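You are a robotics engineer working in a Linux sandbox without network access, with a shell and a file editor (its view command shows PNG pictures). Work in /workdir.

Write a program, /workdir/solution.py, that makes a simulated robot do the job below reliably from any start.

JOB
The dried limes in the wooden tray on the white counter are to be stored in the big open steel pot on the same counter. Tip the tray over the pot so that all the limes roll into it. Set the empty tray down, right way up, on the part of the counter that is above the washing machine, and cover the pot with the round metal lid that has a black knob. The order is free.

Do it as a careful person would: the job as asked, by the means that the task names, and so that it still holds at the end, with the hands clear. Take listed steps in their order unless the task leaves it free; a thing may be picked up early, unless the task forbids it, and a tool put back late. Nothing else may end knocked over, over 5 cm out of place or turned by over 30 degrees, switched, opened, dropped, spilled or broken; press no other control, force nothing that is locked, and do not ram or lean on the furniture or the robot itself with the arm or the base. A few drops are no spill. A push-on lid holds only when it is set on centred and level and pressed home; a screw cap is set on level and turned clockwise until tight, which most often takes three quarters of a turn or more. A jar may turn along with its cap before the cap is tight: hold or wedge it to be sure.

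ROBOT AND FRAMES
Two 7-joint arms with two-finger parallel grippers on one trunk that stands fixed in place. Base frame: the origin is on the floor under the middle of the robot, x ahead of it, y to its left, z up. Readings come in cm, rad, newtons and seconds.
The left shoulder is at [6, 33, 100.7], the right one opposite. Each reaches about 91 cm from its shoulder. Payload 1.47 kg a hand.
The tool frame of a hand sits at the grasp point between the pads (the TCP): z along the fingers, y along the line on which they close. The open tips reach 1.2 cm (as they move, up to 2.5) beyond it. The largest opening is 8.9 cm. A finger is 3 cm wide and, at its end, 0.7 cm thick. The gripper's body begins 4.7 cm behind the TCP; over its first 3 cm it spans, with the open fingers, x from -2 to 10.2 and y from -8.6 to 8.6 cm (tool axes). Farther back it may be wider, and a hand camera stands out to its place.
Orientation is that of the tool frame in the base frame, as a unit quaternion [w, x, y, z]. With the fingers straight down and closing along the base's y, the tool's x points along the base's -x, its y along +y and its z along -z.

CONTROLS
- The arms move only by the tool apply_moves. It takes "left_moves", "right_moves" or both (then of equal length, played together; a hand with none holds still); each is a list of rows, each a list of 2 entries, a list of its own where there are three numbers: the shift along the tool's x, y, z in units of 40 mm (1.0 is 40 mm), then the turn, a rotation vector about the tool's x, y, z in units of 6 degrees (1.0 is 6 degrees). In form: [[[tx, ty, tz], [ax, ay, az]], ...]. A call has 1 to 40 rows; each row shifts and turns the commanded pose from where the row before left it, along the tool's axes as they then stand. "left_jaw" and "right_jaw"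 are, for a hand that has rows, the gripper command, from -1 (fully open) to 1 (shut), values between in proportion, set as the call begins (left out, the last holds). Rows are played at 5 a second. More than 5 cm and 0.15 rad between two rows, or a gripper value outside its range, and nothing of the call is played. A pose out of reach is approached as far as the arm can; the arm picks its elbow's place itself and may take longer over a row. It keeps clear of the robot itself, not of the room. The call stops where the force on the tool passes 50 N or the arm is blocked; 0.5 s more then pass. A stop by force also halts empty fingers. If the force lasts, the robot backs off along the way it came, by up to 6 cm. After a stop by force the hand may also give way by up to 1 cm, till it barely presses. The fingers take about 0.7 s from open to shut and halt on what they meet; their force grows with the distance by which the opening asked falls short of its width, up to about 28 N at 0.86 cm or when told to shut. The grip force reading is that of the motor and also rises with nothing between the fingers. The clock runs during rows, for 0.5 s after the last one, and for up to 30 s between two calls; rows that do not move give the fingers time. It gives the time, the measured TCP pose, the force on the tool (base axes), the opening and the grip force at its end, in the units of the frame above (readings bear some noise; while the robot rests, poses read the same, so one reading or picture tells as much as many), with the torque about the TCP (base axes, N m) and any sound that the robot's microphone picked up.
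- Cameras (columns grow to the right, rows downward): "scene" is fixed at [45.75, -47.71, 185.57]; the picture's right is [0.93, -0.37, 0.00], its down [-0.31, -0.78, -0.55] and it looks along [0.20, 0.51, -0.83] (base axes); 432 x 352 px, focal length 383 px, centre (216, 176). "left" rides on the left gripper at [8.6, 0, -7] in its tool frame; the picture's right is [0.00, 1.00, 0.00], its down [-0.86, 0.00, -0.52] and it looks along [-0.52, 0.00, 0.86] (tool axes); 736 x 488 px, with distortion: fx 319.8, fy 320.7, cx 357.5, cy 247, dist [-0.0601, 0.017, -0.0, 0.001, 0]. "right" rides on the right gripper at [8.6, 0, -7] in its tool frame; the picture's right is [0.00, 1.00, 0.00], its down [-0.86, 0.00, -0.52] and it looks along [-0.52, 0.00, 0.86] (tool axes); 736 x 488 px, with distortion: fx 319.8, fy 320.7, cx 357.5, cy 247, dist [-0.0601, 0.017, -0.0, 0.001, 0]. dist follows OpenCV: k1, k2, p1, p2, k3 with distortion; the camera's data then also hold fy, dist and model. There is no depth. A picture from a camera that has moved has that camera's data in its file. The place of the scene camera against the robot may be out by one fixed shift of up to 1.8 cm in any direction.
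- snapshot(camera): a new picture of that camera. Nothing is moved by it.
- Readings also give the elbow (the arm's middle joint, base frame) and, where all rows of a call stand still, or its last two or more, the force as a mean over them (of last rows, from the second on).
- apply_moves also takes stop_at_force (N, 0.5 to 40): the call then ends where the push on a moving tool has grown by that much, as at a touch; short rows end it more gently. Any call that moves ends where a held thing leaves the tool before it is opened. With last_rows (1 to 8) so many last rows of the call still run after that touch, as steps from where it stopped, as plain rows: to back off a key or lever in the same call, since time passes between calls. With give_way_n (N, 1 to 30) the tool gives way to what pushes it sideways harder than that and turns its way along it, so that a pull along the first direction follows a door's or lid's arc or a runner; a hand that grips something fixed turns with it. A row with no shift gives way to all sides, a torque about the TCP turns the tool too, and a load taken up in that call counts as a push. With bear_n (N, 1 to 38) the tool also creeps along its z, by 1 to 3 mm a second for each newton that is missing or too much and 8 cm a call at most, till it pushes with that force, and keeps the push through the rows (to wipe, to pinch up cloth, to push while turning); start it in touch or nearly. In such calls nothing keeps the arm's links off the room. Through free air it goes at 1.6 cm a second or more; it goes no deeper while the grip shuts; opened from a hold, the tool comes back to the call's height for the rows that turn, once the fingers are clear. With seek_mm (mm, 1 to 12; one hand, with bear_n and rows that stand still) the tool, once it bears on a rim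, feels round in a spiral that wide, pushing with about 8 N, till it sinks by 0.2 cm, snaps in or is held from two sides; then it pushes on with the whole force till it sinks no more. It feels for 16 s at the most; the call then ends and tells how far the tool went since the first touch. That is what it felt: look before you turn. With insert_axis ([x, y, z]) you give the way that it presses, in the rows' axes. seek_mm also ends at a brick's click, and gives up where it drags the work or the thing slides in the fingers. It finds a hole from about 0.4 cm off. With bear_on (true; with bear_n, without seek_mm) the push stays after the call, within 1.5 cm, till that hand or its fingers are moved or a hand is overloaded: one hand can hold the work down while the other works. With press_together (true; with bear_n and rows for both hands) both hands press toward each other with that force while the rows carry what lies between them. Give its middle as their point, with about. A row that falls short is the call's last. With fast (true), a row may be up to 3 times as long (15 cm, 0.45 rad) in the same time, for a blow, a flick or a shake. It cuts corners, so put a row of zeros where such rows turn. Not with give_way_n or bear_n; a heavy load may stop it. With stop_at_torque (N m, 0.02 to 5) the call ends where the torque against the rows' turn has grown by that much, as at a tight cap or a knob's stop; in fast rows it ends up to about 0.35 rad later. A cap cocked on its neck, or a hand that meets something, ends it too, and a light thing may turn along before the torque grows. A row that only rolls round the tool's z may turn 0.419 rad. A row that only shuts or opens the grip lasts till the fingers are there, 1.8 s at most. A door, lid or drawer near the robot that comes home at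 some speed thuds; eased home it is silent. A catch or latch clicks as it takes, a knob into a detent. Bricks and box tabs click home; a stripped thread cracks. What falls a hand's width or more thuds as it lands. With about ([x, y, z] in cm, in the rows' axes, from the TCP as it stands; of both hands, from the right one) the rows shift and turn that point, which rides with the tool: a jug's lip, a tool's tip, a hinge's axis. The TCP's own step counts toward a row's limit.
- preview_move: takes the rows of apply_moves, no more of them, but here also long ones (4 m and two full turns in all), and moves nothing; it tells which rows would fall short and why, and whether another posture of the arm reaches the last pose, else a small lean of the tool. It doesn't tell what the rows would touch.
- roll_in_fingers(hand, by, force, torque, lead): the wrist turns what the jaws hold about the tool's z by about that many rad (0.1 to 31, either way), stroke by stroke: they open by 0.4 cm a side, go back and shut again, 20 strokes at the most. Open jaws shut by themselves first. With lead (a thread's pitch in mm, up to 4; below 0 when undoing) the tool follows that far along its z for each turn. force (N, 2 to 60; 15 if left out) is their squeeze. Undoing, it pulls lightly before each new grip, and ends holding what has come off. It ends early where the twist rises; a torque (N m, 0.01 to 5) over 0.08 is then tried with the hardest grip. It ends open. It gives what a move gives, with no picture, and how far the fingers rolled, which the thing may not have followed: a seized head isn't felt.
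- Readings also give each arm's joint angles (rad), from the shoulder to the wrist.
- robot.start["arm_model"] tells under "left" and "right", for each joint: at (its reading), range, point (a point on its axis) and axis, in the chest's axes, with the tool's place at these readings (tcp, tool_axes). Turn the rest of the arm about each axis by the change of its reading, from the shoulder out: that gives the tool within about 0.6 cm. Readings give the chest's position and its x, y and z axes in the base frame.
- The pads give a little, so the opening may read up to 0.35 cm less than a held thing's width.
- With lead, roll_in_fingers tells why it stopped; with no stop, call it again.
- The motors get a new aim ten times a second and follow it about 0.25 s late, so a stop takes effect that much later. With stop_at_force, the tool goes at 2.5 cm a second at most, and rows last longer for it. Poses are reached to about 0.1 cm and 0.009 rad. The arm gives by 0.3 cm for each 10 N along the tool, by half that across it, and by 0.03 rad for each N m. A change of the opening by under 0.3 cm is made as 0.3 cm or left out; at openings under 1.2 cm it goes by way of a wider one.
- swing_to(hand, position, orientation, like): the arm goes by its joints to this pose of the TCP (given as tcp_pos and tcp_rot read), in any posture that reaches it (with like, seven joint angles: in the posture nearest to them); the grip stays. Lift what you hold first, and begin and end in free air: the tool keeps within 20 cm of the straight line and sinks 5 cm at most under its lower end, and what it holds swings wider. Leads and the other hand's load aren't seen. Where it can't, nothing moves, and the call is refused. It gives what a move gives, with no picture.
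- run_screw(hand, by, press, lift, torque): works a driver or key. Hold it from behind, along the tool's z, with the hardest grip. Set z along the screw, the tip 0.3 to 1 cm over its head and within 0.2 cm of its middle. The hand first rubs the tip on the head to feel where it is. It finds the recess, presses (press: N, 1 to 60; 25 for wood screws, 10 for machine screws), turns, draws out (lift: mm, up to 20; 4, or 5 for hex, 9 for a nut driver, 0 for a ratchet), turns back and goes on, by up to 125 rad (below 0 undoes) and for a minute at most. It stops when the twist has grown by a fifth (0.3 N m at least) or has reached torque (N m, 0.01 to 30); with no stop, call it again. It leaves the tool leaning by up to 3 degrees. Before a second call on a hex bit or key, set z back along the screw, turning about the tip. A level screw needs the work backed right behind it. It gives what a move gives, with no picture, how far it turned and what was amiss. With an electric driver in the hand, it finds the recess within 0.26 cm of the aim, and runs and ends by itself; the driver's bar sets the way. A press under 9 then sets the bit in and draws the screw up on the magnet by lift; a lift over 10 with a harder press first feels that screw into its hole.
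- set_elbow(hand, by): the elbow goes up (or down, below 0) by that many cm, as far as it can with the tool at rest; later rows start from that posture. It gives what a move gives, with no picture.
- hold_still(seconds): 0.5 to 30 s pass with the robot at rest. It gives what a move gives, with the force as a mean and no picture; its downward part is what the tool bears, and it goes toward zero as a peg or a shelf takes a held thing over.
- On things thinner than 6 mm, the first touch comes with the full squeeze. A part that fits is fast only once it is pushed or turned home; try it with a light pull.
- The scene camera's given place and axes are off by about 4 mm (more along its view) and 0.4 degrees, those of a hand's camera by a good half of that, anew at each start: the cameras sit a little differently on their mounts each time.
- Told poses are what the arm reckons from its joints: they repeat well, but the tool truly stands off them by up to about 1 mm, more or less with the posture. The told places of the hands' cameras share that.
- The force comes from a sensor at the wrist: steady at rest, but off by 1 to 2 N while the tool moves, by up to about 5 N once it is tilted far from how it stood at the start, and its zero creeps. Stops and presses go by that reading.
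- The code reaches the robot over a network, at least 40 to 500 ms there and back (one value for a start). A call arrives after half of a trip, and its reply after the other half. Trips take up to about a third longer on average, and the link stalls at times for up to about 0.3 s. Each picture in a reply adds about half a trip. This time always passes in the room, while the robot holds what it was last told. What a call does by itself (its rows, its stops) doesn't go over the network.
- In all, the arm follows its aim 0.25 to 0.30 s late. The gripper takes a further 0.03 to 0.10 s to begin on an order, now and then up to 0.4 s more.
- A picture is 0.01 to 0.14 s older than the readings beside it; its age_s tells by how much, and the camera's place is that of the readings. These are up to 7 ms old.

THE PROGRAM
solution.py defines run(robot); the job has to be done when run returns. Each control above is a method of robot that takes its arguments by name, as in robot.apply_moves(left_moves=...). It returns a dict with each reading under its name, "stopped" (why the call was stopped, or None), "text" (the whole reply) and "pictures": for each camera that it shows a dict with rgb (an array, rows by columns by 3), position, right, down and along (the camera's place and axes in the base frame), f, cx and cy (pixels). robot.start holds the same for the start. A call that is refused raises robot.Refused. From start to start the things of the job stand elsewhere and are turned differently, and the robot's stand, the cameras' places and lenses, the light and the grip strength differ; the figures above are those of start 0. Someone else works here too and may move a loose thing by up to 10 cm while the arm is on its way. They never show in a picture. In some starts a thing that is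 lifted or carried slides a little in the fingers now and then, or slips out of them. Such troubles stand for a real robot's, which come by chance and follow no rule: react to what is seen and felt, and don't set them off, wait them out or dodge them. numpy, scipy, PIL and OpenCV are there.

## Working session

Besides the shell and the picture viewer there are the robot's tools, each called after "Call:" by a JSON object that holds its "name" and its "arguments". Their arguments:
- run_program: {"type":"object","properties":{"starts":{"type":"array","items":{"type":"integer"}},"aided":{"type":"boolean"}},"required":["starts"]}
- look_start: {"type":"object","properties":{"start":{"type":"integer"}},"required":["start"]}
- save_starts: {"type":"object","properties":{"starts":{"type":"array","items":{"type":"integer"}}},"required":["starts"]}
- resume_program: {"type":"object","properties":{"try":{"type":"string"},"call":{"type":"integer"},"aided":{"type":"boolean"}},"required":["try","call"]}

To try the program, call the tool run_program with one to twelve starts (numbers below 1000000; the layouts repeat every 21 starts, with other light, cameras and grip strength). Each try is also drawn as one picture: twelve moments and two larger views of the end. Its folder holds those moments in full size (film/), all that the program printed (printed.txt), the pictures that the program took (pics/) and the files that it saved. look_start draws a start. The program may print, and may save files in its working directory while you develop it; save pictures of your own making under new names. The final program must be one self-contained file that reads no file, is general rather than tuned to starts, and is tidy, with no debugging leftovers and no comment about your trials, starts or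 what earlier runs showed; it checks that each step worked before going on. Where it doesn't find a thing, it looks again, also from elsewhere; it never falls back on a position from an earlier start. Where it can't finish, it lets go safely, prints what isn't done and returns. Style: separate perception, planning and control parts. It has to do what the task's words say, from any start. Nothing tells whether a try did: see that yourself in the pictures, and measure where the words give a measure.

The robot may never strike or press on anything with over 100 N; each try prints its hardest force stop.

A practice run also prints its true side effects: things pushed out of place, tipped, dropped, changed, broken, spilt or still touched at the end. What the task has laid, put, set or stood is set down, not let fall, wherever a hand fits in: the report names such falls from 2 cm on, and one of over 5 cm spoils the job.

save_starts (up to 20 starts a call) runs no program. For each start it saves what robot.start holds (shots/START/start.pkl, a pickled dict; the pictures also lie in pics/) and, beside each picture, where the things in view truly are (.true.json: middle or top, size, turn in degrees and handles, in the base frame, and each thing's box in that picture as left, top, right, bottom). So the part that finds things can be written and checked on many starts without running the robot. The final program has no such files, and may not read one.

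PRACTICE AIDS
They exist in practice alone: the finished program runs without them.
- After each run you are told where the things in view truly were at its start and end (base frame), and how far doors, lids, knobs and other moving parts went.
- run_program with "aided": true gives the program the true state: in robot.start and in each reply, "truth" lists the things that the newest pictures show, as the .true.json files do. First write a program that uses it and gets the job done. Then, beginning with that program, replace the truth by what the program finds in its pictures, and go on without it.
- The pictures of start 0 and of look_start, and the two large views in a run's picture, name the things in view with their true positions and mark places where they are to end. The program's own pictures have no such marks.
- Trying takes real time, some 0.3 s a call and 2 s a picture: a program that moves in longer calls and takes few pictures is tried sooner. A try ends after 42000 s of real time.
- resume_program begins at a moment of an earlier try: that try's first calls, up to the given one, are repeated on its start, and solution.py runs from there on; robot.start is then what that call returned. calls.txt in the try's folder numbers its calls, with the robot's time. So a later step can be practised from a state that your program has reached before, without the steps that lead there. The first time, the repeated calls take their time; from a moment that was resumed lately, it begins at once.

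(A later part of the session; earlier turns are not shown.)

```bash
cd /workdir && wc -l src/*.py && cat src/d_move.py
```

```text
  124 src/a_head.py
  348 src/b_see.py
  232 src/c_plan.py
   96 src/d_move.py
  388 src/e_job.py
 1188 total


# ------------------------------------------------------------------------------------------------- control

STILL = [[0.0, 0.0, 0.0], [0.0, 0.0, 0.0]]


class Arm:
    """One arm with its latest readings, and whether it is meant to be holding something."""

    def __init__(self, robot, side):
        self.robot, self.side = robot, side
        self.model = ArmModel(robot.start, side)
        self.holding, self.white = False, None
        self._note(robot.start)

    def _note(self, reply):
        w, x, y, z = reply[self.side + "_tcp_rot"]
        self.pose = pose_of(reply[self.side + "_tcp_pos"], Rotation.from_quat([x, y, z, w]).as_matrix())
        self.joints = np.array(reply[self.side + "_joint angles"])
        self.opening = reply[self.side + "_gripper_width"]
        self.stopped = reply.get("stopped")
        if self.holding and self.opening < 0.12:
            self.holding = False
            raise Setback(f"what the {self.side} hand held has slipped out")

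    def _play(self, rows, **options):
        for first in range(0, len(rows), 40):
            moves = {self.side + "_moves": np.array(rows[first:first + 40]).tolist()}
            self._note(self.robot.apply_moves(**moves, **options))
            if self.stopped:
                break

    def _follow(self, waypoints, **options):
        self._play([[(inverse(here) @ goal)[:3, 3] / 4, np.degrees(rotation_between(here, goal)) / 6]
                    for here, goal in zip([self.pose] + waypoints, waypoints)], **options)

    def _jaw(self, opening):
        return {} if opening is None else {self.side + "_jaw": float(np.clip(1 - 2 * opening / FULL_OPENING, -1, 1))}

    def move(self, *poses, step=3.0, turn_step=6.0, opening=None):
        """Goes through the poses on straight lines, and makes sure that it has arrived.

        Near a singular posture the joints may lag and end the call; the rest is then tried once more at half the pace.
        """
        waypoints = subdivided([self.pose, *poses], step, turn_step)
        self._follow(waypoints, **self._jaw(opening))
        if self.stopped and "blocked" in self.stopped:
            reached = np.argmin([gap_between(self.pose, waypoint) for waypoint in waypoints])
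            self._follow(subdivided([self.pose, *waypoints[reached:]], step / 2, turn_step / 2))
        if self.stopped or not self.is_at(poses[-1]):
            raise Setback(f"the {self.side} hand did not get where it was sent ({self.stopped or 'out of reach'})")

    def feel(self, offset, force, step=0.45):
        """Moves by the offset until a touch of that force; tells whether there was one."""
        self._follow(subdivided([self.pose, moved(self.pose, offset)], step), stop_at_force=force)
        return bool(self.stopped)

    def wait(self, rows=3):
        self._play([STILL] * rows)

    def open(self, opening):
        self.holding = False
        self._play([STILL] * 3, **self._jaw(opening))

    def shut(self, least, most):
        """Shuts the fingers; tells whether they hold something of a width in that range."""
        self._play([STILL] * 5, **self._jaw(0))
        self.holding = least <= self.opening <= most
        return self.holding

    def swing(self, pose):
        """Goes to the pose by the joints, ending in the working posture."""
        x, y, z, w = Rotation.from_matrix(pose[:3, :3]).as_quat().tolist()
        self._note(self.robot.swing_to(hand=self.side, position=pose[:3, 3].tolist(), orientation=[w, x, y, z],
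                                       like=self.model.working_posture(pose).tolist()))

    def travel(self, pose, opening=None):
        """Takes the hand to the pose over the top of everything on the counter."""
        if self.pose[2, 3] < TRAVEL_Z - 1:
            self._follow(subdivided([self.pose, at_height(self.pose, TRAVEL_Z)], 3.0))
        if pose[2, 3] < TRAVEL_Z:
            self.move(at_height(pose, TRAVEL_Z), pose, opening=opening)
        elif not self.is_at(pose) or (opening is not None and abs(opening - self.opening) > 0.3):
            self.move(pose, opening=opening)

    def is_wound_up(self):
        return np.abs(self.joints - self.model.working_posture(self.pose)).max() > 0.6

    def is_at(self, pose):
        return gap_between(self.pose, pose) < 1.2 and np.linalg.norm(rotation_between(self.pose, pose)) < 0.07

    def look(self):
        view = View(self.robot.snapshot(camera=self.side)["pictures"][self.side], self.opening, self.white)
        self.white = view.white
        return view
```

```bash
cd /workdir && cat src/e_job.py
```

```text
# ------------------------------------------------------------------------------------------------- the job

HOME = {"right": viewpoint((48, -14, 132), 0, 55), "left": viewpoint((45, 33, 132), 0, 55)}
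COUNTER_LOOKOUTS = [("left", viewpoint((60, 36, 132), -15, 48)), ("right", viewpoint((60, -24, 132), 15, 48)),
                    ("left", viewpoint((52, 50, 132), -20, 55)), ("right", viewpoint((52, -36, 132), 20, 55))]
WASHER_LOOKOUTS = [("left", viewpoint((36, 26, 130), 0, 38)), ("right", viewpoint((36, -12, 130), 0, 38))]
WALL_OPENING, KNOB_OPENING, LIME_OPENING = 2.2, 6.5, 5.0


class Job:
    """Looks, takes the next step that is still needed, and looks again until none is."""

    def __init__(self, robot):
        self.robot = robot
        self.failures = (Setback, robot.Refused)
        self.left, self.right = Arm(robot, "left"), Arm(robot, "right")
        self.arms = {"left": self.left, "right": self.right}
        self.views = {}
        self.washer = self.pot = self.tray = self.lid = None
        self.strays, self.stains, self.fumbled, self.blocked = [], [], [], []
        self.tray_grip = self.lid_grip = None
        self.tray_set_at, self.lid_set_down = None, False
        self.tray_taken, self.tray_empty, self.pot_filled, self.pot_in_place = False, False, False, True
        self.pours = self.regrips = self.coverings = 0

    # The order of the work

    def work(self):
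        setbacks = 0
        for _ in range(60):
            try:
                self.survey()
                step = self.next_step()
                if step is None:
                    return
                step()
            except self.failures as reason:
                print(f"Setback: {reason}")
                self.let_go()
                setbacks += 1
                if setbacks == 10:
                    return

    def next_step(self):
        if self.tray_empty is None:
            return self.inspect_tray
        must_gather = any(self.worth_trying(lime) for lime in self.strays)
        must_pour = not self.tray_empty and self.pours < 5
        if self.is_covered() and (must_gather or must_pour or not self.pot_in_place):
            return self.uncover_pot
        if must_gather:
            return self.gather_stray
        if must_pour:
            return self.empty_tray
        if not self.tray_is_placed():
            return self.move_tray
        return None if self.lid_is_placed() else self.cover_pot

    def not_done(self):
        checks = {"the tray is not known to be empty": self.tray_empty,
                  "no limes were seen in the pot": self.pot_filled,
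                  f"{len(self.strays)} lime(s) lie on the counter": not self.strays,
                  "the tray is not set down above the washing machine": self.tray_is_placed(),
                  "the pot is not covered": self.lid_is_placed()}
        return [text for text, passed in checks.items() if not passed]

    def is_covered(self):
        return self.lid is not None and self.lid[2, 3] > COUNTER_Z + POT_HEIGHT / 2

    def tray_is_placed(self):
        return (self.tray is not None and self.tray_set_at is not None
                and overhang(self.tray, self.washer) < overhang(self.tray_set_at, self.washer) + 2.0)

    def lid_is_placed(self):
        return (self.is_covered() and self.lid_set_down and self.pot_in_place
                and gap_between(self.lid, self.pot) < 0.3 + 0.3 * min(self.coverings, 3))

    def worth_trying(self, lime):
        return len(self.fumbled) < 30 and sum(np.linalg.norm(lime - place) < 2.5 for place in self.fumbled) < 2

    def let_go(self):
        """Puts down what a hand still holds, and takes both hands clear."""
        for arm, put_down in ((self.left, self.set_tray_down), (self.right, self.return_lid)):
            with contextlib.suppress(*self.failures):
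                if arm.holding and (self.tray_grip if arm is self.left else self.lid_grip) is not None:
                    put_down()
            with contextlib.suppress(*self.failures):
                if arm.holding:
                    arm.feel(UP * (COUNTER_Z - arm.pose[2, 3]), 7)
                    arm.open(arm.opening + 2)
        self.tray_grip = self.lid_grip = None
        for arm in self.homing_order():
            with contextlib.suppress(*self.failures):
                self.go_home(arm)

    def homing_order(self):
        """The hand that has gone farther toward the other's side makes way first."""
        middle = (HOME["left"][1, 3] + HOME["right"][1, 3]) / 2
        hands_are_to_the_right = (self.left.pose[1, 3] + self.right.pose[1, 3]) / 2 < middle
        return (self.left, self.right) if hands_are_to_the_right else (self.right, self.left)

    def go_home(self, arm):
        with contextlib.suppress(Setback):
            arm.travel(HOME[arm.side], opening=FULL_OPENING)
        if not arm.is_at(HOME[arm.side]) or arm.is_wound_up():
            arm.swing(HOME[arm.side])

    # Looking

    def survey(self):
        if self.views:
            for arm in self.homing_order():
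                self.go_home(arm)
        else:
            for arm in (self.right, self.left):
                arm.swing(HOME[arm.side])
        self.views = {side: arm.look() for side, arm in self.arms.items()}
        self.tray = self.lid = None
        if self.washer is None:
            first_views = [View(self.robot.start["pictures"][side], FULL_OPENING) for side in self.arms]
            self.washer = self.find("washing machine", find_washer, first_views, WASHER_LOOKOUTS)
        from_right = [self.views["right"], self.views["left"]]
        self.lid = self.find("lid", find_lid, from_right)
        if self.is_covered() and self.pot is not None:
            self.pot_in_place = all(pot_stands_at(view, self.pot) for view in from_right)
        else:
            self.pot, self.pot_in_place = self.find("pot", find_pot, from_right), True
        self.tray = self.find("tray", find_tray, from_right[::-1])
        for view in from_right:
            self.note_strays(view)

    def find(self, name, finder, views, lookouts=COUNTER_LOOKOUTS):
        """What the finder makes of the first view that shows the thing, going to other viewpoints if need be."""
        for view in itertools.chain(views, (self.look_from(*lookout) for lookout in lookouts)):
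            found = finder(view)
            if found is not None:
                return found
        raise Setback(f"the {name} is not to be seen standing as it should")

    def look_from(self, side, pose):
        self.arms[side].travel(pose, opening=FULL_OPENING)
        view = self.arms[side].look()
        self.go_home(self.arms[side])
        return view

    def strays_in(self, view):
        return find_strays(view, self.washer, [apply(self.pot, POT_HULL), apply(self.tray, TRAY_BODY)])

    def note_strays(self, view):
        """Takes note of loose limes; spots that were there before the tray was first taken are not limes."""
        for spot in self.strays_in(view):
            if all(np.linalg.norm(spot - known) > 2.2 for known in self.strays + self.stains):
                (self.strays if self.tray_taken else self.stains).append(spot)

    def follow_pot(self, view):
        """Tells whether the view shows the pot in another place, and takes note of that place."""
        pot = find_pot(view)
        has_moved = pot is not None and gap_between(pot, self.pot) > 1.5
        if has_moved:
            self.pot = pot
        return has_moved

    def watch_tray(self):
        """Sees with the right hand's camera how the tray lies in the left hand, and whether the pot has moved."""
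        view = self.right.look()
        self.follow_pot(view)
        grip = held_tray(view, self.left.pose, self.tray_grip)
        if grip is not None:
            self.tray_grip = grip
        return grip is not None

    # The tray

    def empty_tray(self):
        self.check_hold(self.take_tray())
        self.tip_tray(0, 40, 1.6)
        self.follow_pot(self.right.look())
        self.pours += 1
        self.tip_tray(40, POUR_TILTS[-1], 1.3)
        self.left.wait()
        self.tray_empty = None
        self.set_tray_down()
        self.inspect_tray()

    def inspect_tray(self):
        self.left.travel(viewpoint(self.tray[:3, 3] + [-10, 0, 32], 0, 36), opening=FULL_OPENING)
        view = self.left.look()
        tray = fit_flat_tray(view, self.tray)
        if tray is None:
            raise Setback("the tray is no longer where it was seen")
        self.tray, self.tray_empty = tray, bool(lime_evidence(view, tray) < 0.29)
        self.note_strays(view)

    def move_tray(self):
        self.take_tray()
        self.set_tray_down()

    def take_tray(self):
        """Takes the tray by its end wall and lifts it above the pot's rim; gives the grip as it was taken."""
        arm = self.left
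        self.right.travel(viewpoint(self.pot[:3, 3] + [-20, -40, 31.5], 67, 88), opening=FULL_OPENING)
        if not any(self.straddle_wall(grip) for grip in tray_grips(arm.model, self.tray, self.pot)):
            raise Setback("the fingers do not get down astride the tray's wall")
        if not arm.shut(0.15, 0.7):
            arm.open(WALL_OPENING + arm.opening)
            raise Setback("the fingers did not close on the tray's wall")
        self.tray_taken, self.tray_set_at = True, None
        taken_at = arm.pose
        self.tray_grip = first_grip = inverse(self.tray) @ taken_at
        aside = self.lift(arm, self.tray, TRAY_RIM)
        if not self.watch_tray():
            self.tray_grip = None
            arm.move(aside, moved(taken_at, UP * 2), step=1.5)
            raise Setback("the tray does not lie in the hand as it should")
        return first_grip

    def straddle_wall(self, grip):
        """Lowers the open fingers on both sides of the wall; tells whether they got down past the limes."""
        arm = self.left
        arm.travel(moved(self.tray @ grip, UP * 9), opening=WALL_OPENING)
        expected, self.tray = self.tray, fit_flat_tray(arm.look(), self.tray)
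        if self.tray is None or gap_between(self.tray, expected) > 2.5:
            raise Setback("the tray is no longer where it was seen")
        hand = self.tray @ grip
        arm.move(moved(hand, UP * 4.6))
        arm.feel(-UP * 4.6, 5)
        return arm.pose[2, 3] < hand[2, 3] + 0.4

    def lift(self, arm, thing, outline):
        """Lifts a thing to the carrying height without brushing the pot; gives the pose from which it went up."""
        start = arm.pose
        arm.move(moved(start, UP * 1.5), step=0.5)
        aside = moved(arm.pose, sidestep(apply(thing, outline), self.pot, 2.0) * (thing[2, 3] < POT_RIM_Z - 1))
        arm.move(aside, moved(aside, UP * (CARRY_Z - thing[2, 3] - 1.5)), step=1.4)
        return aside

    def check_hold(self, first_grip):
        sunk, turned = grip_slip(first_grip, self.tray_grip)
        if self.regrips < 2 and (sunk > 1.3 or turned > 9):
            self.regrips += 1
            raise Setback("the tray has slid in the fingers and has to be taken anew")

    def tip_tray(self, first, last, pace, raised=0.0):
        path = Pour(self.left.model, self.pot, self.tray_grip).path(first, last, pace)
        self.left.move(*(moved(tray @ self.tray_grip, UP * raised) for tray in path), step=2.5, turn_step=5.5)

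    def set_tray_down(self):
        arm = self.left
        tilt = tilt_of(arm.pose @ inverse(self.tray_grip))
        if tilt > 12:
            self.tip_tray(tilt, 0, 4.0, raised=2.0)
        for _ in range(3):
            place = self.hover_with_tray()
            hand = place @ self.tray_grip
            arm.move(moved(hand, UP * 2.5), step=1.6)
            if arm.feel(-UP * 4.5, 6) and arm.pose[2, 3] < hand[2, 3] + 1.6:
                arm.open(WALL_OPENING)
                self.tray, self.tray_set_at, self.tray_grip = place, place, None
                arm.move(moved(arm.pose, UP * 6))
                return
            self.blocked.append(place[:3, 3])
            arm.move(at_height(place, CARRY_Z) @ self.tray_grip, step=1.6)
        raise Setback("the tray does not come to rest on the counter")

    def hover_with_tray(self):
        """Carries the tray over the place where it is to stand, and gives that place."""
        for look_again in (True, False):
            obstacles = [(self.lid[:3, 3], LID_RADIUS + 1.5)] + [(lime, LIME_RADIUS + 1) for lime in self.strays]
            place = tray_place(self.left.model, self.tray_grip, self.pot, self.washer, obstacles, self.blocked)
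            if place is None:
                raise Setback("there is no room for the tray above the washing machine")
            self.left.move(at_height(place, CARRY_Z + 1) @ self.tray_grip, step=2.0, turn_step=4.5)
            if look_again:
                self.watch_tray()
        return place

    # Limes that missed the pot

    def gather_stray(self):
        """Puts a loose lime back in the tray, or in the pot if the hand that has it does not reach the tray."""
        lime = self.strays.pop(next(index for index, lime in enumerate(self.strays) if self.worth_trying(lime)))
        self.fumbled.append(lime)
        obstacles = np.vstack([apply(self.tray, TRAY_WALLS), apply(self.lid, LID_BODY)])
        plans = ((arm, lime_grip(arm.model, lime, self.pot, obstacles)) for arm in (self.left, self.right))
        arm, hand = next((plan for plan in plans if plan[1] is not None), (None, None))
        if arm is None:
            print("A lime lies where no hand can take it")
            return
        other = self.right if arm is self.left else self.left
        other.travel(moved(HOME[other.side], [0, 18 if other is self.left else -28, 0]))
        arm.travel(moved(hand, UP * 9), opening=FULL_OPENING)
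        seen = min(self.strays_in(arm.look()), key=lambda found: np.linalg.norm(found - lime), default=None)
        if seen is None or np.linalg.norm(seen - lime) > 2.5:
            return
        hand = moved(hand, seen - lime)
        arm.move(moved(hand, UP * 4), opening=LIME_OPENING)
        arm.feel(-UP * 4, 5)
        if not arm.shut(1.2, 4.5):
            arm.open(LIME_OPENING)
            return
        over_tray, over_pot = (facing(arm.model, place) @ pinch(lean, 4.0)
                               for place, lean in ((self.tray, 40), (self.pot, 60)))
        if arm.model.spare_reach(over_tray, at_height(over_tray, TRAVEL_Z)) > 1.0:
            arm.travel(over_tray)
            arm.feel(-UP * 2.8, 3)
            self.tray_empty = False
        else:
            arm.travel(over_pot)
        arm.open(LIME_OPENING)

    # The lid

    def inspect_pot(self, grip):
        """Looks into the pot for the limes, and round it for any that have missed."""
        arm = self.right
        arm.travel(moved(facing(arm.model, self.pot) @ shift(-9.5) @ grip, UP * 11), opening=FULL_OPENING)
        view = arm.look()
        if self.follow_pot(view):
            raise Setback("the pot is no longer where it was seen")
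        self.pot_filled = pot_holds_limes(view, self.pot)
        self.note_strays(view)

    def cover_pot(self):
        grip = knob_grip(self.right.model, self.lid, self.pot)
        if self.is_covered():
            correction = level_offset(self.lid, self.pot)
            self.take_lid(grip)
            self.set_lid_down(moved(self.lid, correction))
        else:
            self.inspect_pot(grip)
            if any(self.worth_trying(lime) for lime in self.strays):
                return
            self.take_lid(grip)
            if self.follow_pot(self.left.look()):
                raise Setback("the pot is no longer where it was seen")
            self.set_lid_down(self.pot)
        self.coverings += 1

    def uncover_pot(self):
        place = shift(self.washer.front + 17, self.lid[1, 3] - 36, COUNTER_Z)
        self.take_lid(knob_grip(self.right.model, self.lid, place))
        self.set_lid_down(place)

    def return_lid(self):
        aside = sidestep(apply(self.lid, LID_BODY), self.pot, 1.5) * (not self.is_covered())
        self.set_lid_down(moved(self.lid, aside))

    def take_lid(self, grip):
        arm = self.right
        self.go_home(arm)
        arm.swing(facing(arm.model, self.lid) @ grip @ shift(3, 0, -9))
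        seen = find_lid(arm.look())
        if seen is None or gap_between(seen, self.lid) > 2.5:
            raise Setback("the lid is no longer where it was seen")
        self.lid = facing(arm.model, seen)
        arm.move(moved(self.lid @ grip, UP * 3), opening=KNOB_OPENING)
        arm.feel(-UP * 3, 5)
        if not arm.shut(2.9, 4.3):
            arm.open(KNOB_OPENING)
            raise Setback("the fingers did not close on the lid's knob")
        self.lid_set_down = False
        self.lid_grip = inverse(self.lid) @ arm.pose
        self.lift(arm, self.lid, circle(LID_RADIUS + 0.2))

    def set_lid_down(self, place):
        arm = self.right
        place = facing(arm.model, place)
        arm.move(at_height(place, CARRY_Z) @ self.lid_grip, step=1.6)
        grip = held_lid(arm.look(), arm.pose, self.lid_grip)
        hand = place @ self.lid_grip
        if grip is not None:
            hand = moved(hand, level_offset(arm.pose @ inverse(grip), place))
        arm.move(moved(hand, UP * 2.5), step=1.6)
        if not arm.feel(-UP * 4, 8, step=0.3):
            raise Setback("the lid found no support")
        arm.open(KNOB_OPENING)
        self.lid_grip, self.lid_set_down = None, True
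        arm.move(moved(arm.pose, UP * 4))


def run(robot):
    job = Job(robot)
    job.work()
    job.let_go()
    missing = job.not_done()
    print("Not done: " + "; ".join(missing) if missing else "Done.")
```

```bash
cd /workdir && ls runs/043_start60 && sed -n 44,56p runs/043_start60/calls.txt | cut -c1-260 && grep -n "^4[4-9] \|^5[0-2] " runs/043_start60/log.txt | cut -c1-260
```

```text
calls.txt
film
film.png
log.txt
pics
printed.txt
solution.py
44 106.7 s apply_moves
45 109.9 s apply_moves
46 110.8 s apply_moves
47 112.5 s apply_moves
48 115.0 s apply_moves
49 115.3 s snapshot
50 115.6 s snapshot
51 118.4 s apply_moves
52 118.6 s snapshot
53 121.5 s apply_moves
54 123.3 s swing_to
55 123.6 s snapshot
56 125.0 s apply_moves
70:44 apply r 4 t 106.7 [67.43, -16.57, 94.62] f [-0.5, 0.0, -3.0] q 0.2 0.3 0.1 2.3 0.1 -0.4 -0.1 w 3.76  
71:45 apply r 13 t 109.9 [66.53, -18.3, 108.96] f [-0.3, 0.4, 0.5] q -0.1 -0.0 0.4 2.2 0.2 0.0 -0.2 w 0.21 stopped in row 13 (right hand): the held thing left the tool 
73:46 apply r 1 t 110.8 [66.8, -18.07, 109.05] f [-0.4, -0.1, -0.1] q -0.2 0.0 0.4 2.2 -0.0 0.0 0.0 w 0.0  
74:47 apply r 1 t 112.5 [66.79, -18.04, 110.44] f [-0.4, 0.1, -0.3] q -0.1 -0.0 0.4 2.1 0.0 0.1 -0.0 w 0.0  
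75:48 apply r 8 right_jaw=-1.00 t 115.0 [48.82, -13.95, 120.97] f [-0.3, -0.1, -0.2] q -0.1 -0.7 0.5 2.3 -0.1 0.5 0.5 w 8.87  
76:49 snap left
77:50 snap right
83:51 apply r 9 right_jaw=-1.00 t 118.4 [68.46, 0.63, 117.11] f [-0.8, 0.2, 0.7] q -0.2 0.3 0.7 1.6 -0.5 0.3 0.3 w 8.87  
84:52 snap right
```

```bash
cd /workdir && cat src/a_head.py src/c_plan.py
```

```text
"""Tip the dried limes into the steel pot, set the tray down above the washing machine and cover the pot.

Lengths are in cm, angles in degrees (joints in rad), and poses are 4 x 4 matrices in the base frame.
The file has four parts: perception, planning, control and the steps of the job.
"""
import contextlib
import functools
import itertools
from collections import namedtuple

import cv2
import numpy as np
from scipy.spatial.transform import Rotation

# Sizes of the things. Where they stand is found in the pictures.
COUNTER_Z = 87.5
COUNTER_DEPTH = 50.0
WASHER_HALF_WIDTH = 30.5
WASHER_DOOR_RADIUS = 22.5
POT_RADIUS, POT_RIM_RADIUS, POT_HEIGHT = 11.5, 11.2, 13.0
POT_RIM_Z = COUNTER_Z + POT_HEIGHT
TRAY_HALF = np.array([11.0, 13.5])
TRAY_HEIGHT, TRAY_CORNER, TRAY_FLARE = 4.0, 2.5, 0.5
LID_RADIUS, LID_EDGE_HEIGHT = 11.7, 0.8
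KNOB_RADIUS, KNOB_TOP, KNOB_THICKNESS = 1.73, 4.9, 1.0
LIME_RADIUS = 1.5

# The hand, in the tool frame.
FULL_OPENING = 8.87
CAMERA_PLACE = np.array([8.6, 0.0, -7.0])
CAMERA_AXES = np.array([[0.0, 1.0, 0.0], [-0.856, 0.0, -0.517], [-0.517, 0.0, 0.856]]).T
UP = np.array([0.0, 0.0, 1.0])


class Setback(Exception):
    """A step did not work; the job looks again and goes on from what it sees."""


def turn(axis, degrees):
    matrix = np.eye(4)
    matrix[:3, :3] = Rotation.from_euler(axis, degrees, degrees=True).as_matrix()
    return matrix


def shift(x=0.0, y=0.0, z=0.0):
    matrix = np.eye(4)
    matrix[:3, 3] = x, y, z
    return matrix


def pose_of(position, axes):
    matrix = shift(*position)
    matrix[:3, :3] = axes
    return matrix


def inverse(pose):
    return pose_of(-pose[:3, :3].T @ pose[:3, 3], pose[:3, :3].T)


def moved(pose, offset):
    """The pose shifted along the base axes."""
    return shift(*offset) @ pose


def gap_between(first, second):
    return np.linalg.norm(first[:3, 3] - second[:3, 3])


def level_offset(first, second):
    """The level vector from the first pose to the second."""
    return (second[:3, 3] - first[:3, 3]) * [1, 1, 0]


def unit(vector):
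    return vector / (np.linalg.norm(vector) + 1e-9)


def tilt_of(pose):
    return np.degrees(np.arccos(np.clip(pose[2, 2], -1, 1)))


def apply(pose, points):
    return np.asarray(points, float) @ pose[:3, :3].T + pose[:3, 3]


def rotation_between(first, second):
    """Rotation vector (rad), in the first pose's axes, that leads to the second."""
    return Rotation.from_matrix(first[:3, :3].T @ second[:3, :3]).as_rotvec()


def bearing(vector):
    return np.degrees(np.arctan2(vector[1], vector[0]))


def wrapped(degrees, period=360.0):
    return (degrees + period / 2) % period - period / 2


def circle(radius, z=0.0, count=90):
    angles = np.linspace(0, 2 * np.pi, count, endpoint=False)
    return np.column_stack([radius * np.cos(angles), radius * np.sin(angles), np.full(count, z)])


def tray_ring(z, count=120):
    """Evenly spaced points round the tray's wall at a height, in the tray's frame."""
    arcs = circle(TRAY_CORNER, z, 64)[:, :2] @ turn("z", -360 / 128)[:2, :2]
    ring = arcs + np.sign(arcs) * (TRAY_HALF - TRAY_CORNER)
    ring = np.vstack([ring, ring[:1]])
    along = np.r_[0, np.cumsum(np.linalg.norm(np.diff(ring, axis=0), axis=1))]
    stations = np.linspace(0, along[-1], count, endpoint=False)
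    ring = np.column_stack([np.interp(stations, along, ring[:, k]) for k in (0, 1)])
    return np.column_stack([ring * (1 - TRAY_FLARE * (1 - z / TRAY_HEIGHT) / TRAY_HALF), np.full(count, z)])


def box_points(x, y, z, count=2):
    return np.array(list(itertools.product(*(np.linspace(*span, count) for span in (x, y, z)))))


TRAY_RIM, TRAY_FOOT = tray_ring(TRAY_HEIGHT), tray_ring(0.2)

POT_HANDLES = np.array([(side * x, y, -2.1) for side in (-1, 1) for x in (12.2, 13.0, 13.8, 14.65)
                        for y in (np.linspace(-2.6, 2.6, 7) if x > 14 else (-2.7, 2.7))])
POT_HULL = np.vstack([circle(POT_RADIUS), circle(POT_RADIUS, -POT_HEIGHT)])


# ------------------------------------------------------------------------------------------------ planning

ARM_LENGTH, WRIST_TO_TCP, WRIST_OFFSET = 64.9, 24.7, 7.6
HAND_BODY = np.vstack([box_points((-1.5, 1.5), (-2.0, 2.0), (-4.0, 2.5), 3),
                       box_points((-3.5, 3.5), (-6.5, 6.5), (-18.0, -5.0), 6),
                       box_points((7.0, 10.2), (-2.5, 2.5), (-10.0, -5.0), 3)])
TRAY_WALLS = np.vstack([tray_ring(z) for z in (0.0, 2.0, TRAY_HEIGHT)])
TRAY_BODY = np.vstack([TRAY_WALLS] + [tray_ring(0.0) * scale for scale in (0.9, 0.8, 0.6, 0.4, 0.2)])
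LID_BODY = np.vstack([circle(LID_RADIUS, 0.5), circle(9.0, 1.5), circle(KNOB_RADIUS, KNOB_TOP, 12)])
SPOUT = np.array([*(TRAY_CORNER * (1 - np.sqrt(0.5)) - TRAY_HALF), TRAY_HEIGHT])
SPOUT_BEARING = -135.0
CARRY_Z, TRAVEL_Z = POT_RIM_Z + 3.0, POT_RIM_Z + 10.0

# The pour, by tilt: its heading against the arm's line to the pot, and how far the spout is past the pot's middle.
POUR_TILTS = [0, 30, 55, 70, 90, 105, 125]
POUR_HEADINGS = [-70, -75, -95, -104, -114, -119, -124]
POUR_REACHES = [-6.0, -4.0, 0.5, 0.5, -1.5, -2.0, -2.0]
POUR_CLEARANCE = 2.0


class ArmModel:
    """Kinematics of one arm."""

    def __init__(self, start, side):
        model = start["arm_model"][side]
        chest = pose_of(start["chest position"], np.array(start["chest axes"]).T)
        self.zero = np.array(model["at"])
        self.limits = np.array(model["range"]).T + [[0.05], [-0.05]]
        self.points = apply(chest, model["point"])
        self.axes = np.array([unit(chest[:3, :3] @ axis) for axis in model["axis"]])
        self.tool = chest @ pose_of(model["tcp"], Rotation.from_matrix(np.array(model["tool_axes"]).T).as_matrix())
        self.shoulder = apply(chest, [6.0, 33.0 if side == "left" else -33.0, 0.0])

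    def forward(self, joints):
        """The tool's pose, and a point on and the direction of each joint's axis."""
        carried, points, axes = np.eye(4), [], []
        for point, axis, angle in zip(self.points, self.axes, joints - self.zero):
            points.append(apply(carried, point))
            axes.append(carried[:3, :3] @ axis)
            rotation = Rotation.from_rotvec(axis * angle).as_matrix()
            carried = carried @ pose_of(point - rotation @ point, rotation)
        return carried @ self.tool, np.array(points), np.array(axes)

    def working_posture(self, pose):
        """Joint angles for the pose with the elbow up and the wrist unwound."""
        joints = np.array([0.0, -0.5, 0.0, 2.0, 0.0, 0.6, 0.0])
        for _ in range(60):
            tool, points, axes = self.forward(joints)
            error = np.r_[(pose - tool)[:3, 3] / 30, tool[:3, :3] @ rotation_between(tool, pose)]
            if np.linalg.norm(error) < 1e-3:
                break
            jacobian = np.vstack([np.cross(axes, tool[:3, 3] - points).T / 30, axes.T])
            step = jacobian.T @ np.linalg.solve(jacobian @ jacobian.T + 2e-3 * np.eye(6), error)
            joints = np.clip(joints + step * min(1, 0.4 / np.abs(step).max()), *self.limits)
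        return joints

    def spare_reach(self, *poses):
        """How far the arm is from being stretched out, at the worst of the poses."""
        poses = np.array(poses)
        wrist = poses[:, :3, 3] - WRIST_TO_TCP * poses[:, :3, 2] - self.shoulder
        along = np.sum(wrist * poses[:, :3, 2], axis=1)
        across = np.sqrt(np.maximum(np.sum(wrist ** 2, axis=1) - along ** 2, 0))
        return ARM_LENGTH - np.hypot(along, across - WRIST_OFFSET).max()

    def bearing_to(self, pose):
        return bearing(pose[:3, 3] - self.shoulder)


def subdivided(poses, step, turn_step=6.0):
    """Waypoints from the first pose through the others, no farther apart than the steps."""
    waypoints = []
    for here, goal in zip(poses, poses[1:]):
        offset, rotation = (goal - here)[:3, 3], rotation_between(here, goal)
        count = int(max(np.linalg.norm(offset) / step, np.degrees(np.linalg.norm(rotation)) / turn_step)) + 1
        for share in np.arange(1, count + 1) / count:
            axes = here[:3, :3] @ Rotation.from_rotvec(rotation * share).as_matrix()
            waypoints.append(pose_of(here[:3, 3] + offset * share, axes))
    return waypoints


def hand_pose(position, heading, lean):
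    """Fingers leaning from straight down toward the heading and closing level, with the camera on top."""
    return shift(*position) @ turn("z", heading) @ turn("y", -lean) @ turn("x", 180)


def viewpoint(eye, heading, lean):
    return hand_pose(eye, heading, lean) @ shift(*-CAMERA_PLACE)


def at_height(pose, z):
    return moved(pose, UP * (z - pose[2, 3]))


def facing(model, pose):
    """The place of the pose, level and turned along the arm's line to it."""
    return shift(*pose[:3, 3]) @ turn("z", model.bearing_to(pose))


def pot_clearance(points, pot):
    """Least distance from the points to the pot's wall and handles."""
    local = apply(inverse(pot), points)
    to_wall = np.hypot(np.hypot(local[:, 0], local[:, 1]) - POT_RIM_RADIUS, np.maximum(local[:, 2], 0)).min() - 0.3
    return min(to_wall, np.linalg.norm(local[:, None] - POT_HANDLES, axis=2).min() - 0.6)


def shaft_clearance(points, pot):
    """The same for points that go straight up or down past the pot; below zero if one is over it."""
    local = apply(inverse(pot), points)[:, :2]
    return min(np.linalg.norm(local, axis=1).min() - POT_RADIUS,
               np.linalg.norm(local[:, None] - POT_HANDLES[:, :2], axis=2).min() - 0.6)


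def sidestep(points, pot, wanted):
    """The level shift away from the pot after which the points can go straight up."""
    away = unit((points.mean(axis=0) - pot[:3, 3]) * [1, 1, 0])
    return next((away * length for length in np.arange(0, 7, 0.5)
                 if shaft_clearance(points + away * length, pot) >= wanted), away * 7)


def tipped_tray(tilt, height):
    """The tray tipped by its spout corner, in a frame at the middle of the pot's rim with x along the pour."""
    return (shift(np.interp(tilt, POUR_TILTS, POUR_REACHES), 0, height) @ turn("y", tilt)
            @ turn("z", -SPOUT_BEARING) @ shift(*-SPOUT))


@functools.cache
def spout_heights():
    """For each tilt, the least height of the spout over the rim at which the tray stays clear of the pot."""
    def clear(tilt, height):
        return pot_clearance(apply(tipped_tray(tilt, height), TRAY_BODY), turn("z", 90)) >= POUR_CLEARANCE

    tilts = np.arange(0.0, POUR_TILTS[-1] + 1, 5)
    return tilts, [next((h + 0.25 for h in np.arange(7, -4.6, -0.25) if not clear(tilt, h)), -4.5) for tilt in tilts]


class Pour:
    """Tray poses that tip it over the pot, headed so that the arm has reach to spare."""

    def __init__(self, model, pot, grip):
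        def spare_reach(extra):
            return model.spare_reach(*(turned_tray @ grip for turned_tray in self._poses(extra, POUR_TILTS + [40])))

        self.frame = facing(model, pot)
        self.extra = max(range(-24, 25, 4), key=lambda extra: min(2.5, spare_reach(extra)) - 0.02 * abs(extra))
        self.spare_reach = spare_reach(self.extra)

    def _poses(self, extra, tilts):
        return [self.frame @ turn("z", extra + np.interp(tilt, POUR_TILTS, POUR_HEADINGS))
                @ tipped_tray(tilt, np.interp(tilt, *spout_heights())) for tilt in tilts]

    def path(self, first, last, step=1.0):
        return self._poses(self.extra, np.linspace(first, last, int(abs(last - first) / step) + 1))


def tray_grips(model, tray, pot):
    """Poses of the hand in the tray's frame, astride its left end wall at several places, best first."""
    def spare_reach(grip):
        return min(1.0, model.spare_reach(tray @ grip, moved(tray @ grip, UP * 12)), Pour(model, pot, grip).spare_reach)

    for along in (-0.5, -3.5, 2.0, -5.5):
        yield max((hand_pose((along, TRAY_HALF[1] - 0.25, 3.3), 0, lean) for lean in (25, 32, 39, 46, 53)),
                  key=spare_reach)


def distance_to_tray(tray, point):
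    outside = np.abs(apply(inverse(tray), point)[:2]) - (TRAY_HALF - TRAY_CORNER)
    return np.linalg.norm(np.maximum(outside, 0)) - TRAY_CORNER


def overhang(tray, washer):
    """How far the tray stands out over the washing machine's sides or front."""
    x, y, _ = apply(tray, TRAY_RIM).T
    return max(np.abs(y - washer.middle).max() - WASHER_HALF_WIDTH, washer.front - x.min(), 0)


def tray_place(model, grip, pot, washer, obstacles, blocked):
    """The free place in reach at which most of the tray is over the washing machine, or None.

    Obstacles are pairs of a point and the radius that has to stay free round it; blocked places are not tried again.
    """
    places = []
    for yaw, half_depth, half_width in ((0, *TRAY_HALF), (90, *TRAY_HALF[::-1])):
        for x in np.arange(washer.front + half_depth + 4, washer.front + COUNTER_DEPTH - half_depth - 6, 1.5):
            for y in np.arange(half_width + 2 - WASHER_HALF_WIDTH, WASHER_HALF_WIDTH, 0.5):
                share_outside = max(0, abs(y) + half_width - WASHER_HALF_WIDTH) / half_width
                places.append((share_outside + 0.006 * abs(x - washer.front - 20), x, washer.middle + y, yaw))
    for _, x, y, yaw in sorted(places):
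        tray = shift(x, y, COUNTER_Z) @ turn("z", yaw)
        if (distance_to_tray(tray, pot[:3, 3]) > POT_RADIUS + 2.5
                and all(distance_to_tray(tray, point) > radius for point, radius in obstacles)
                and all(np.linalg.norm(tray[:3, 3] - point) > 5 for point in blocked)
                and model.spare_reach(tray @ grip, moved(tray @ grip, UP * 17)) > 1.5
                and shaft_clearance(apply(tray, TRAY_RIM), pot) > 2.5
                and pot_clearance(apply(tray @ grip, HAND_BODY), pot) > 3.0):
            return tray
    return None


def grip_slip(first, second):
    """How far the tray's wall has sunk out of the fingers, and how far it has turned in them."""
    return second[2, 3] - first[2, 3], np.degrees(np.linalg.norm(rotation_between(first, second)))


def pinch(lean, height):
    """Pose of the hand round a small thing at the origin, with the pads' low corners at that height."""
    return hand_pose([0.5, 0, height] - apply(hand_pose((0, 0, 0), 0, lean), [-1.5, 0, 2.3]), 0, lean)


def knob_grip(model, *places):
    """Pose of the hand in the lid's frame, leaning just enough to reach all the places."""
    def spare_reach(grip):
        return model.spare_reach(*(moved(facing(model, place) @ grip, UP * height)
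                                   for place in places for height in (0, 5)))

    grips = (pinch(lean, KNOB_TOP - 1.8) for lean in range(55, 76, 4))
    return max(grips, key=lambda grip: min(spare_reach(grip), 2.5))


def lime_grip(model, lime, pot, obstacles):
    """Pose of the hand round a lime on the counter, clear of the pot and the obstacles' points, or None."""
    place = facing(model, shift(lime[0], lime[1], COUNTER_Z))
    open_hand = np.vstack([HAND_BODY, box_points((-1.5, 1.5), (-3.3, 3.3), (-2.0, 2.3), 3)])
    options = itertools.product(range(-90, 91, 15), range(10, 66, 11))
    for heading, lean in sorted(options, key=lambda option: abs(option[0]) + option[1]):
        hand = place @ turn("z", heading) @ pinch(lean, 0.5)
        points = np.vstack([apply(moved(hand, UP * height), open_hand) for height in (0, 4, 8)])
        if (model.spare_reach(hand, at_height(hand, TRAVEL_Z)) > 1.0 and pot_clearance(points, pot) > 0.5
                and np.linalg.norm(points[:, None] - obstacles, axis=2).min() > 0.8):
            return hand
    return None
```

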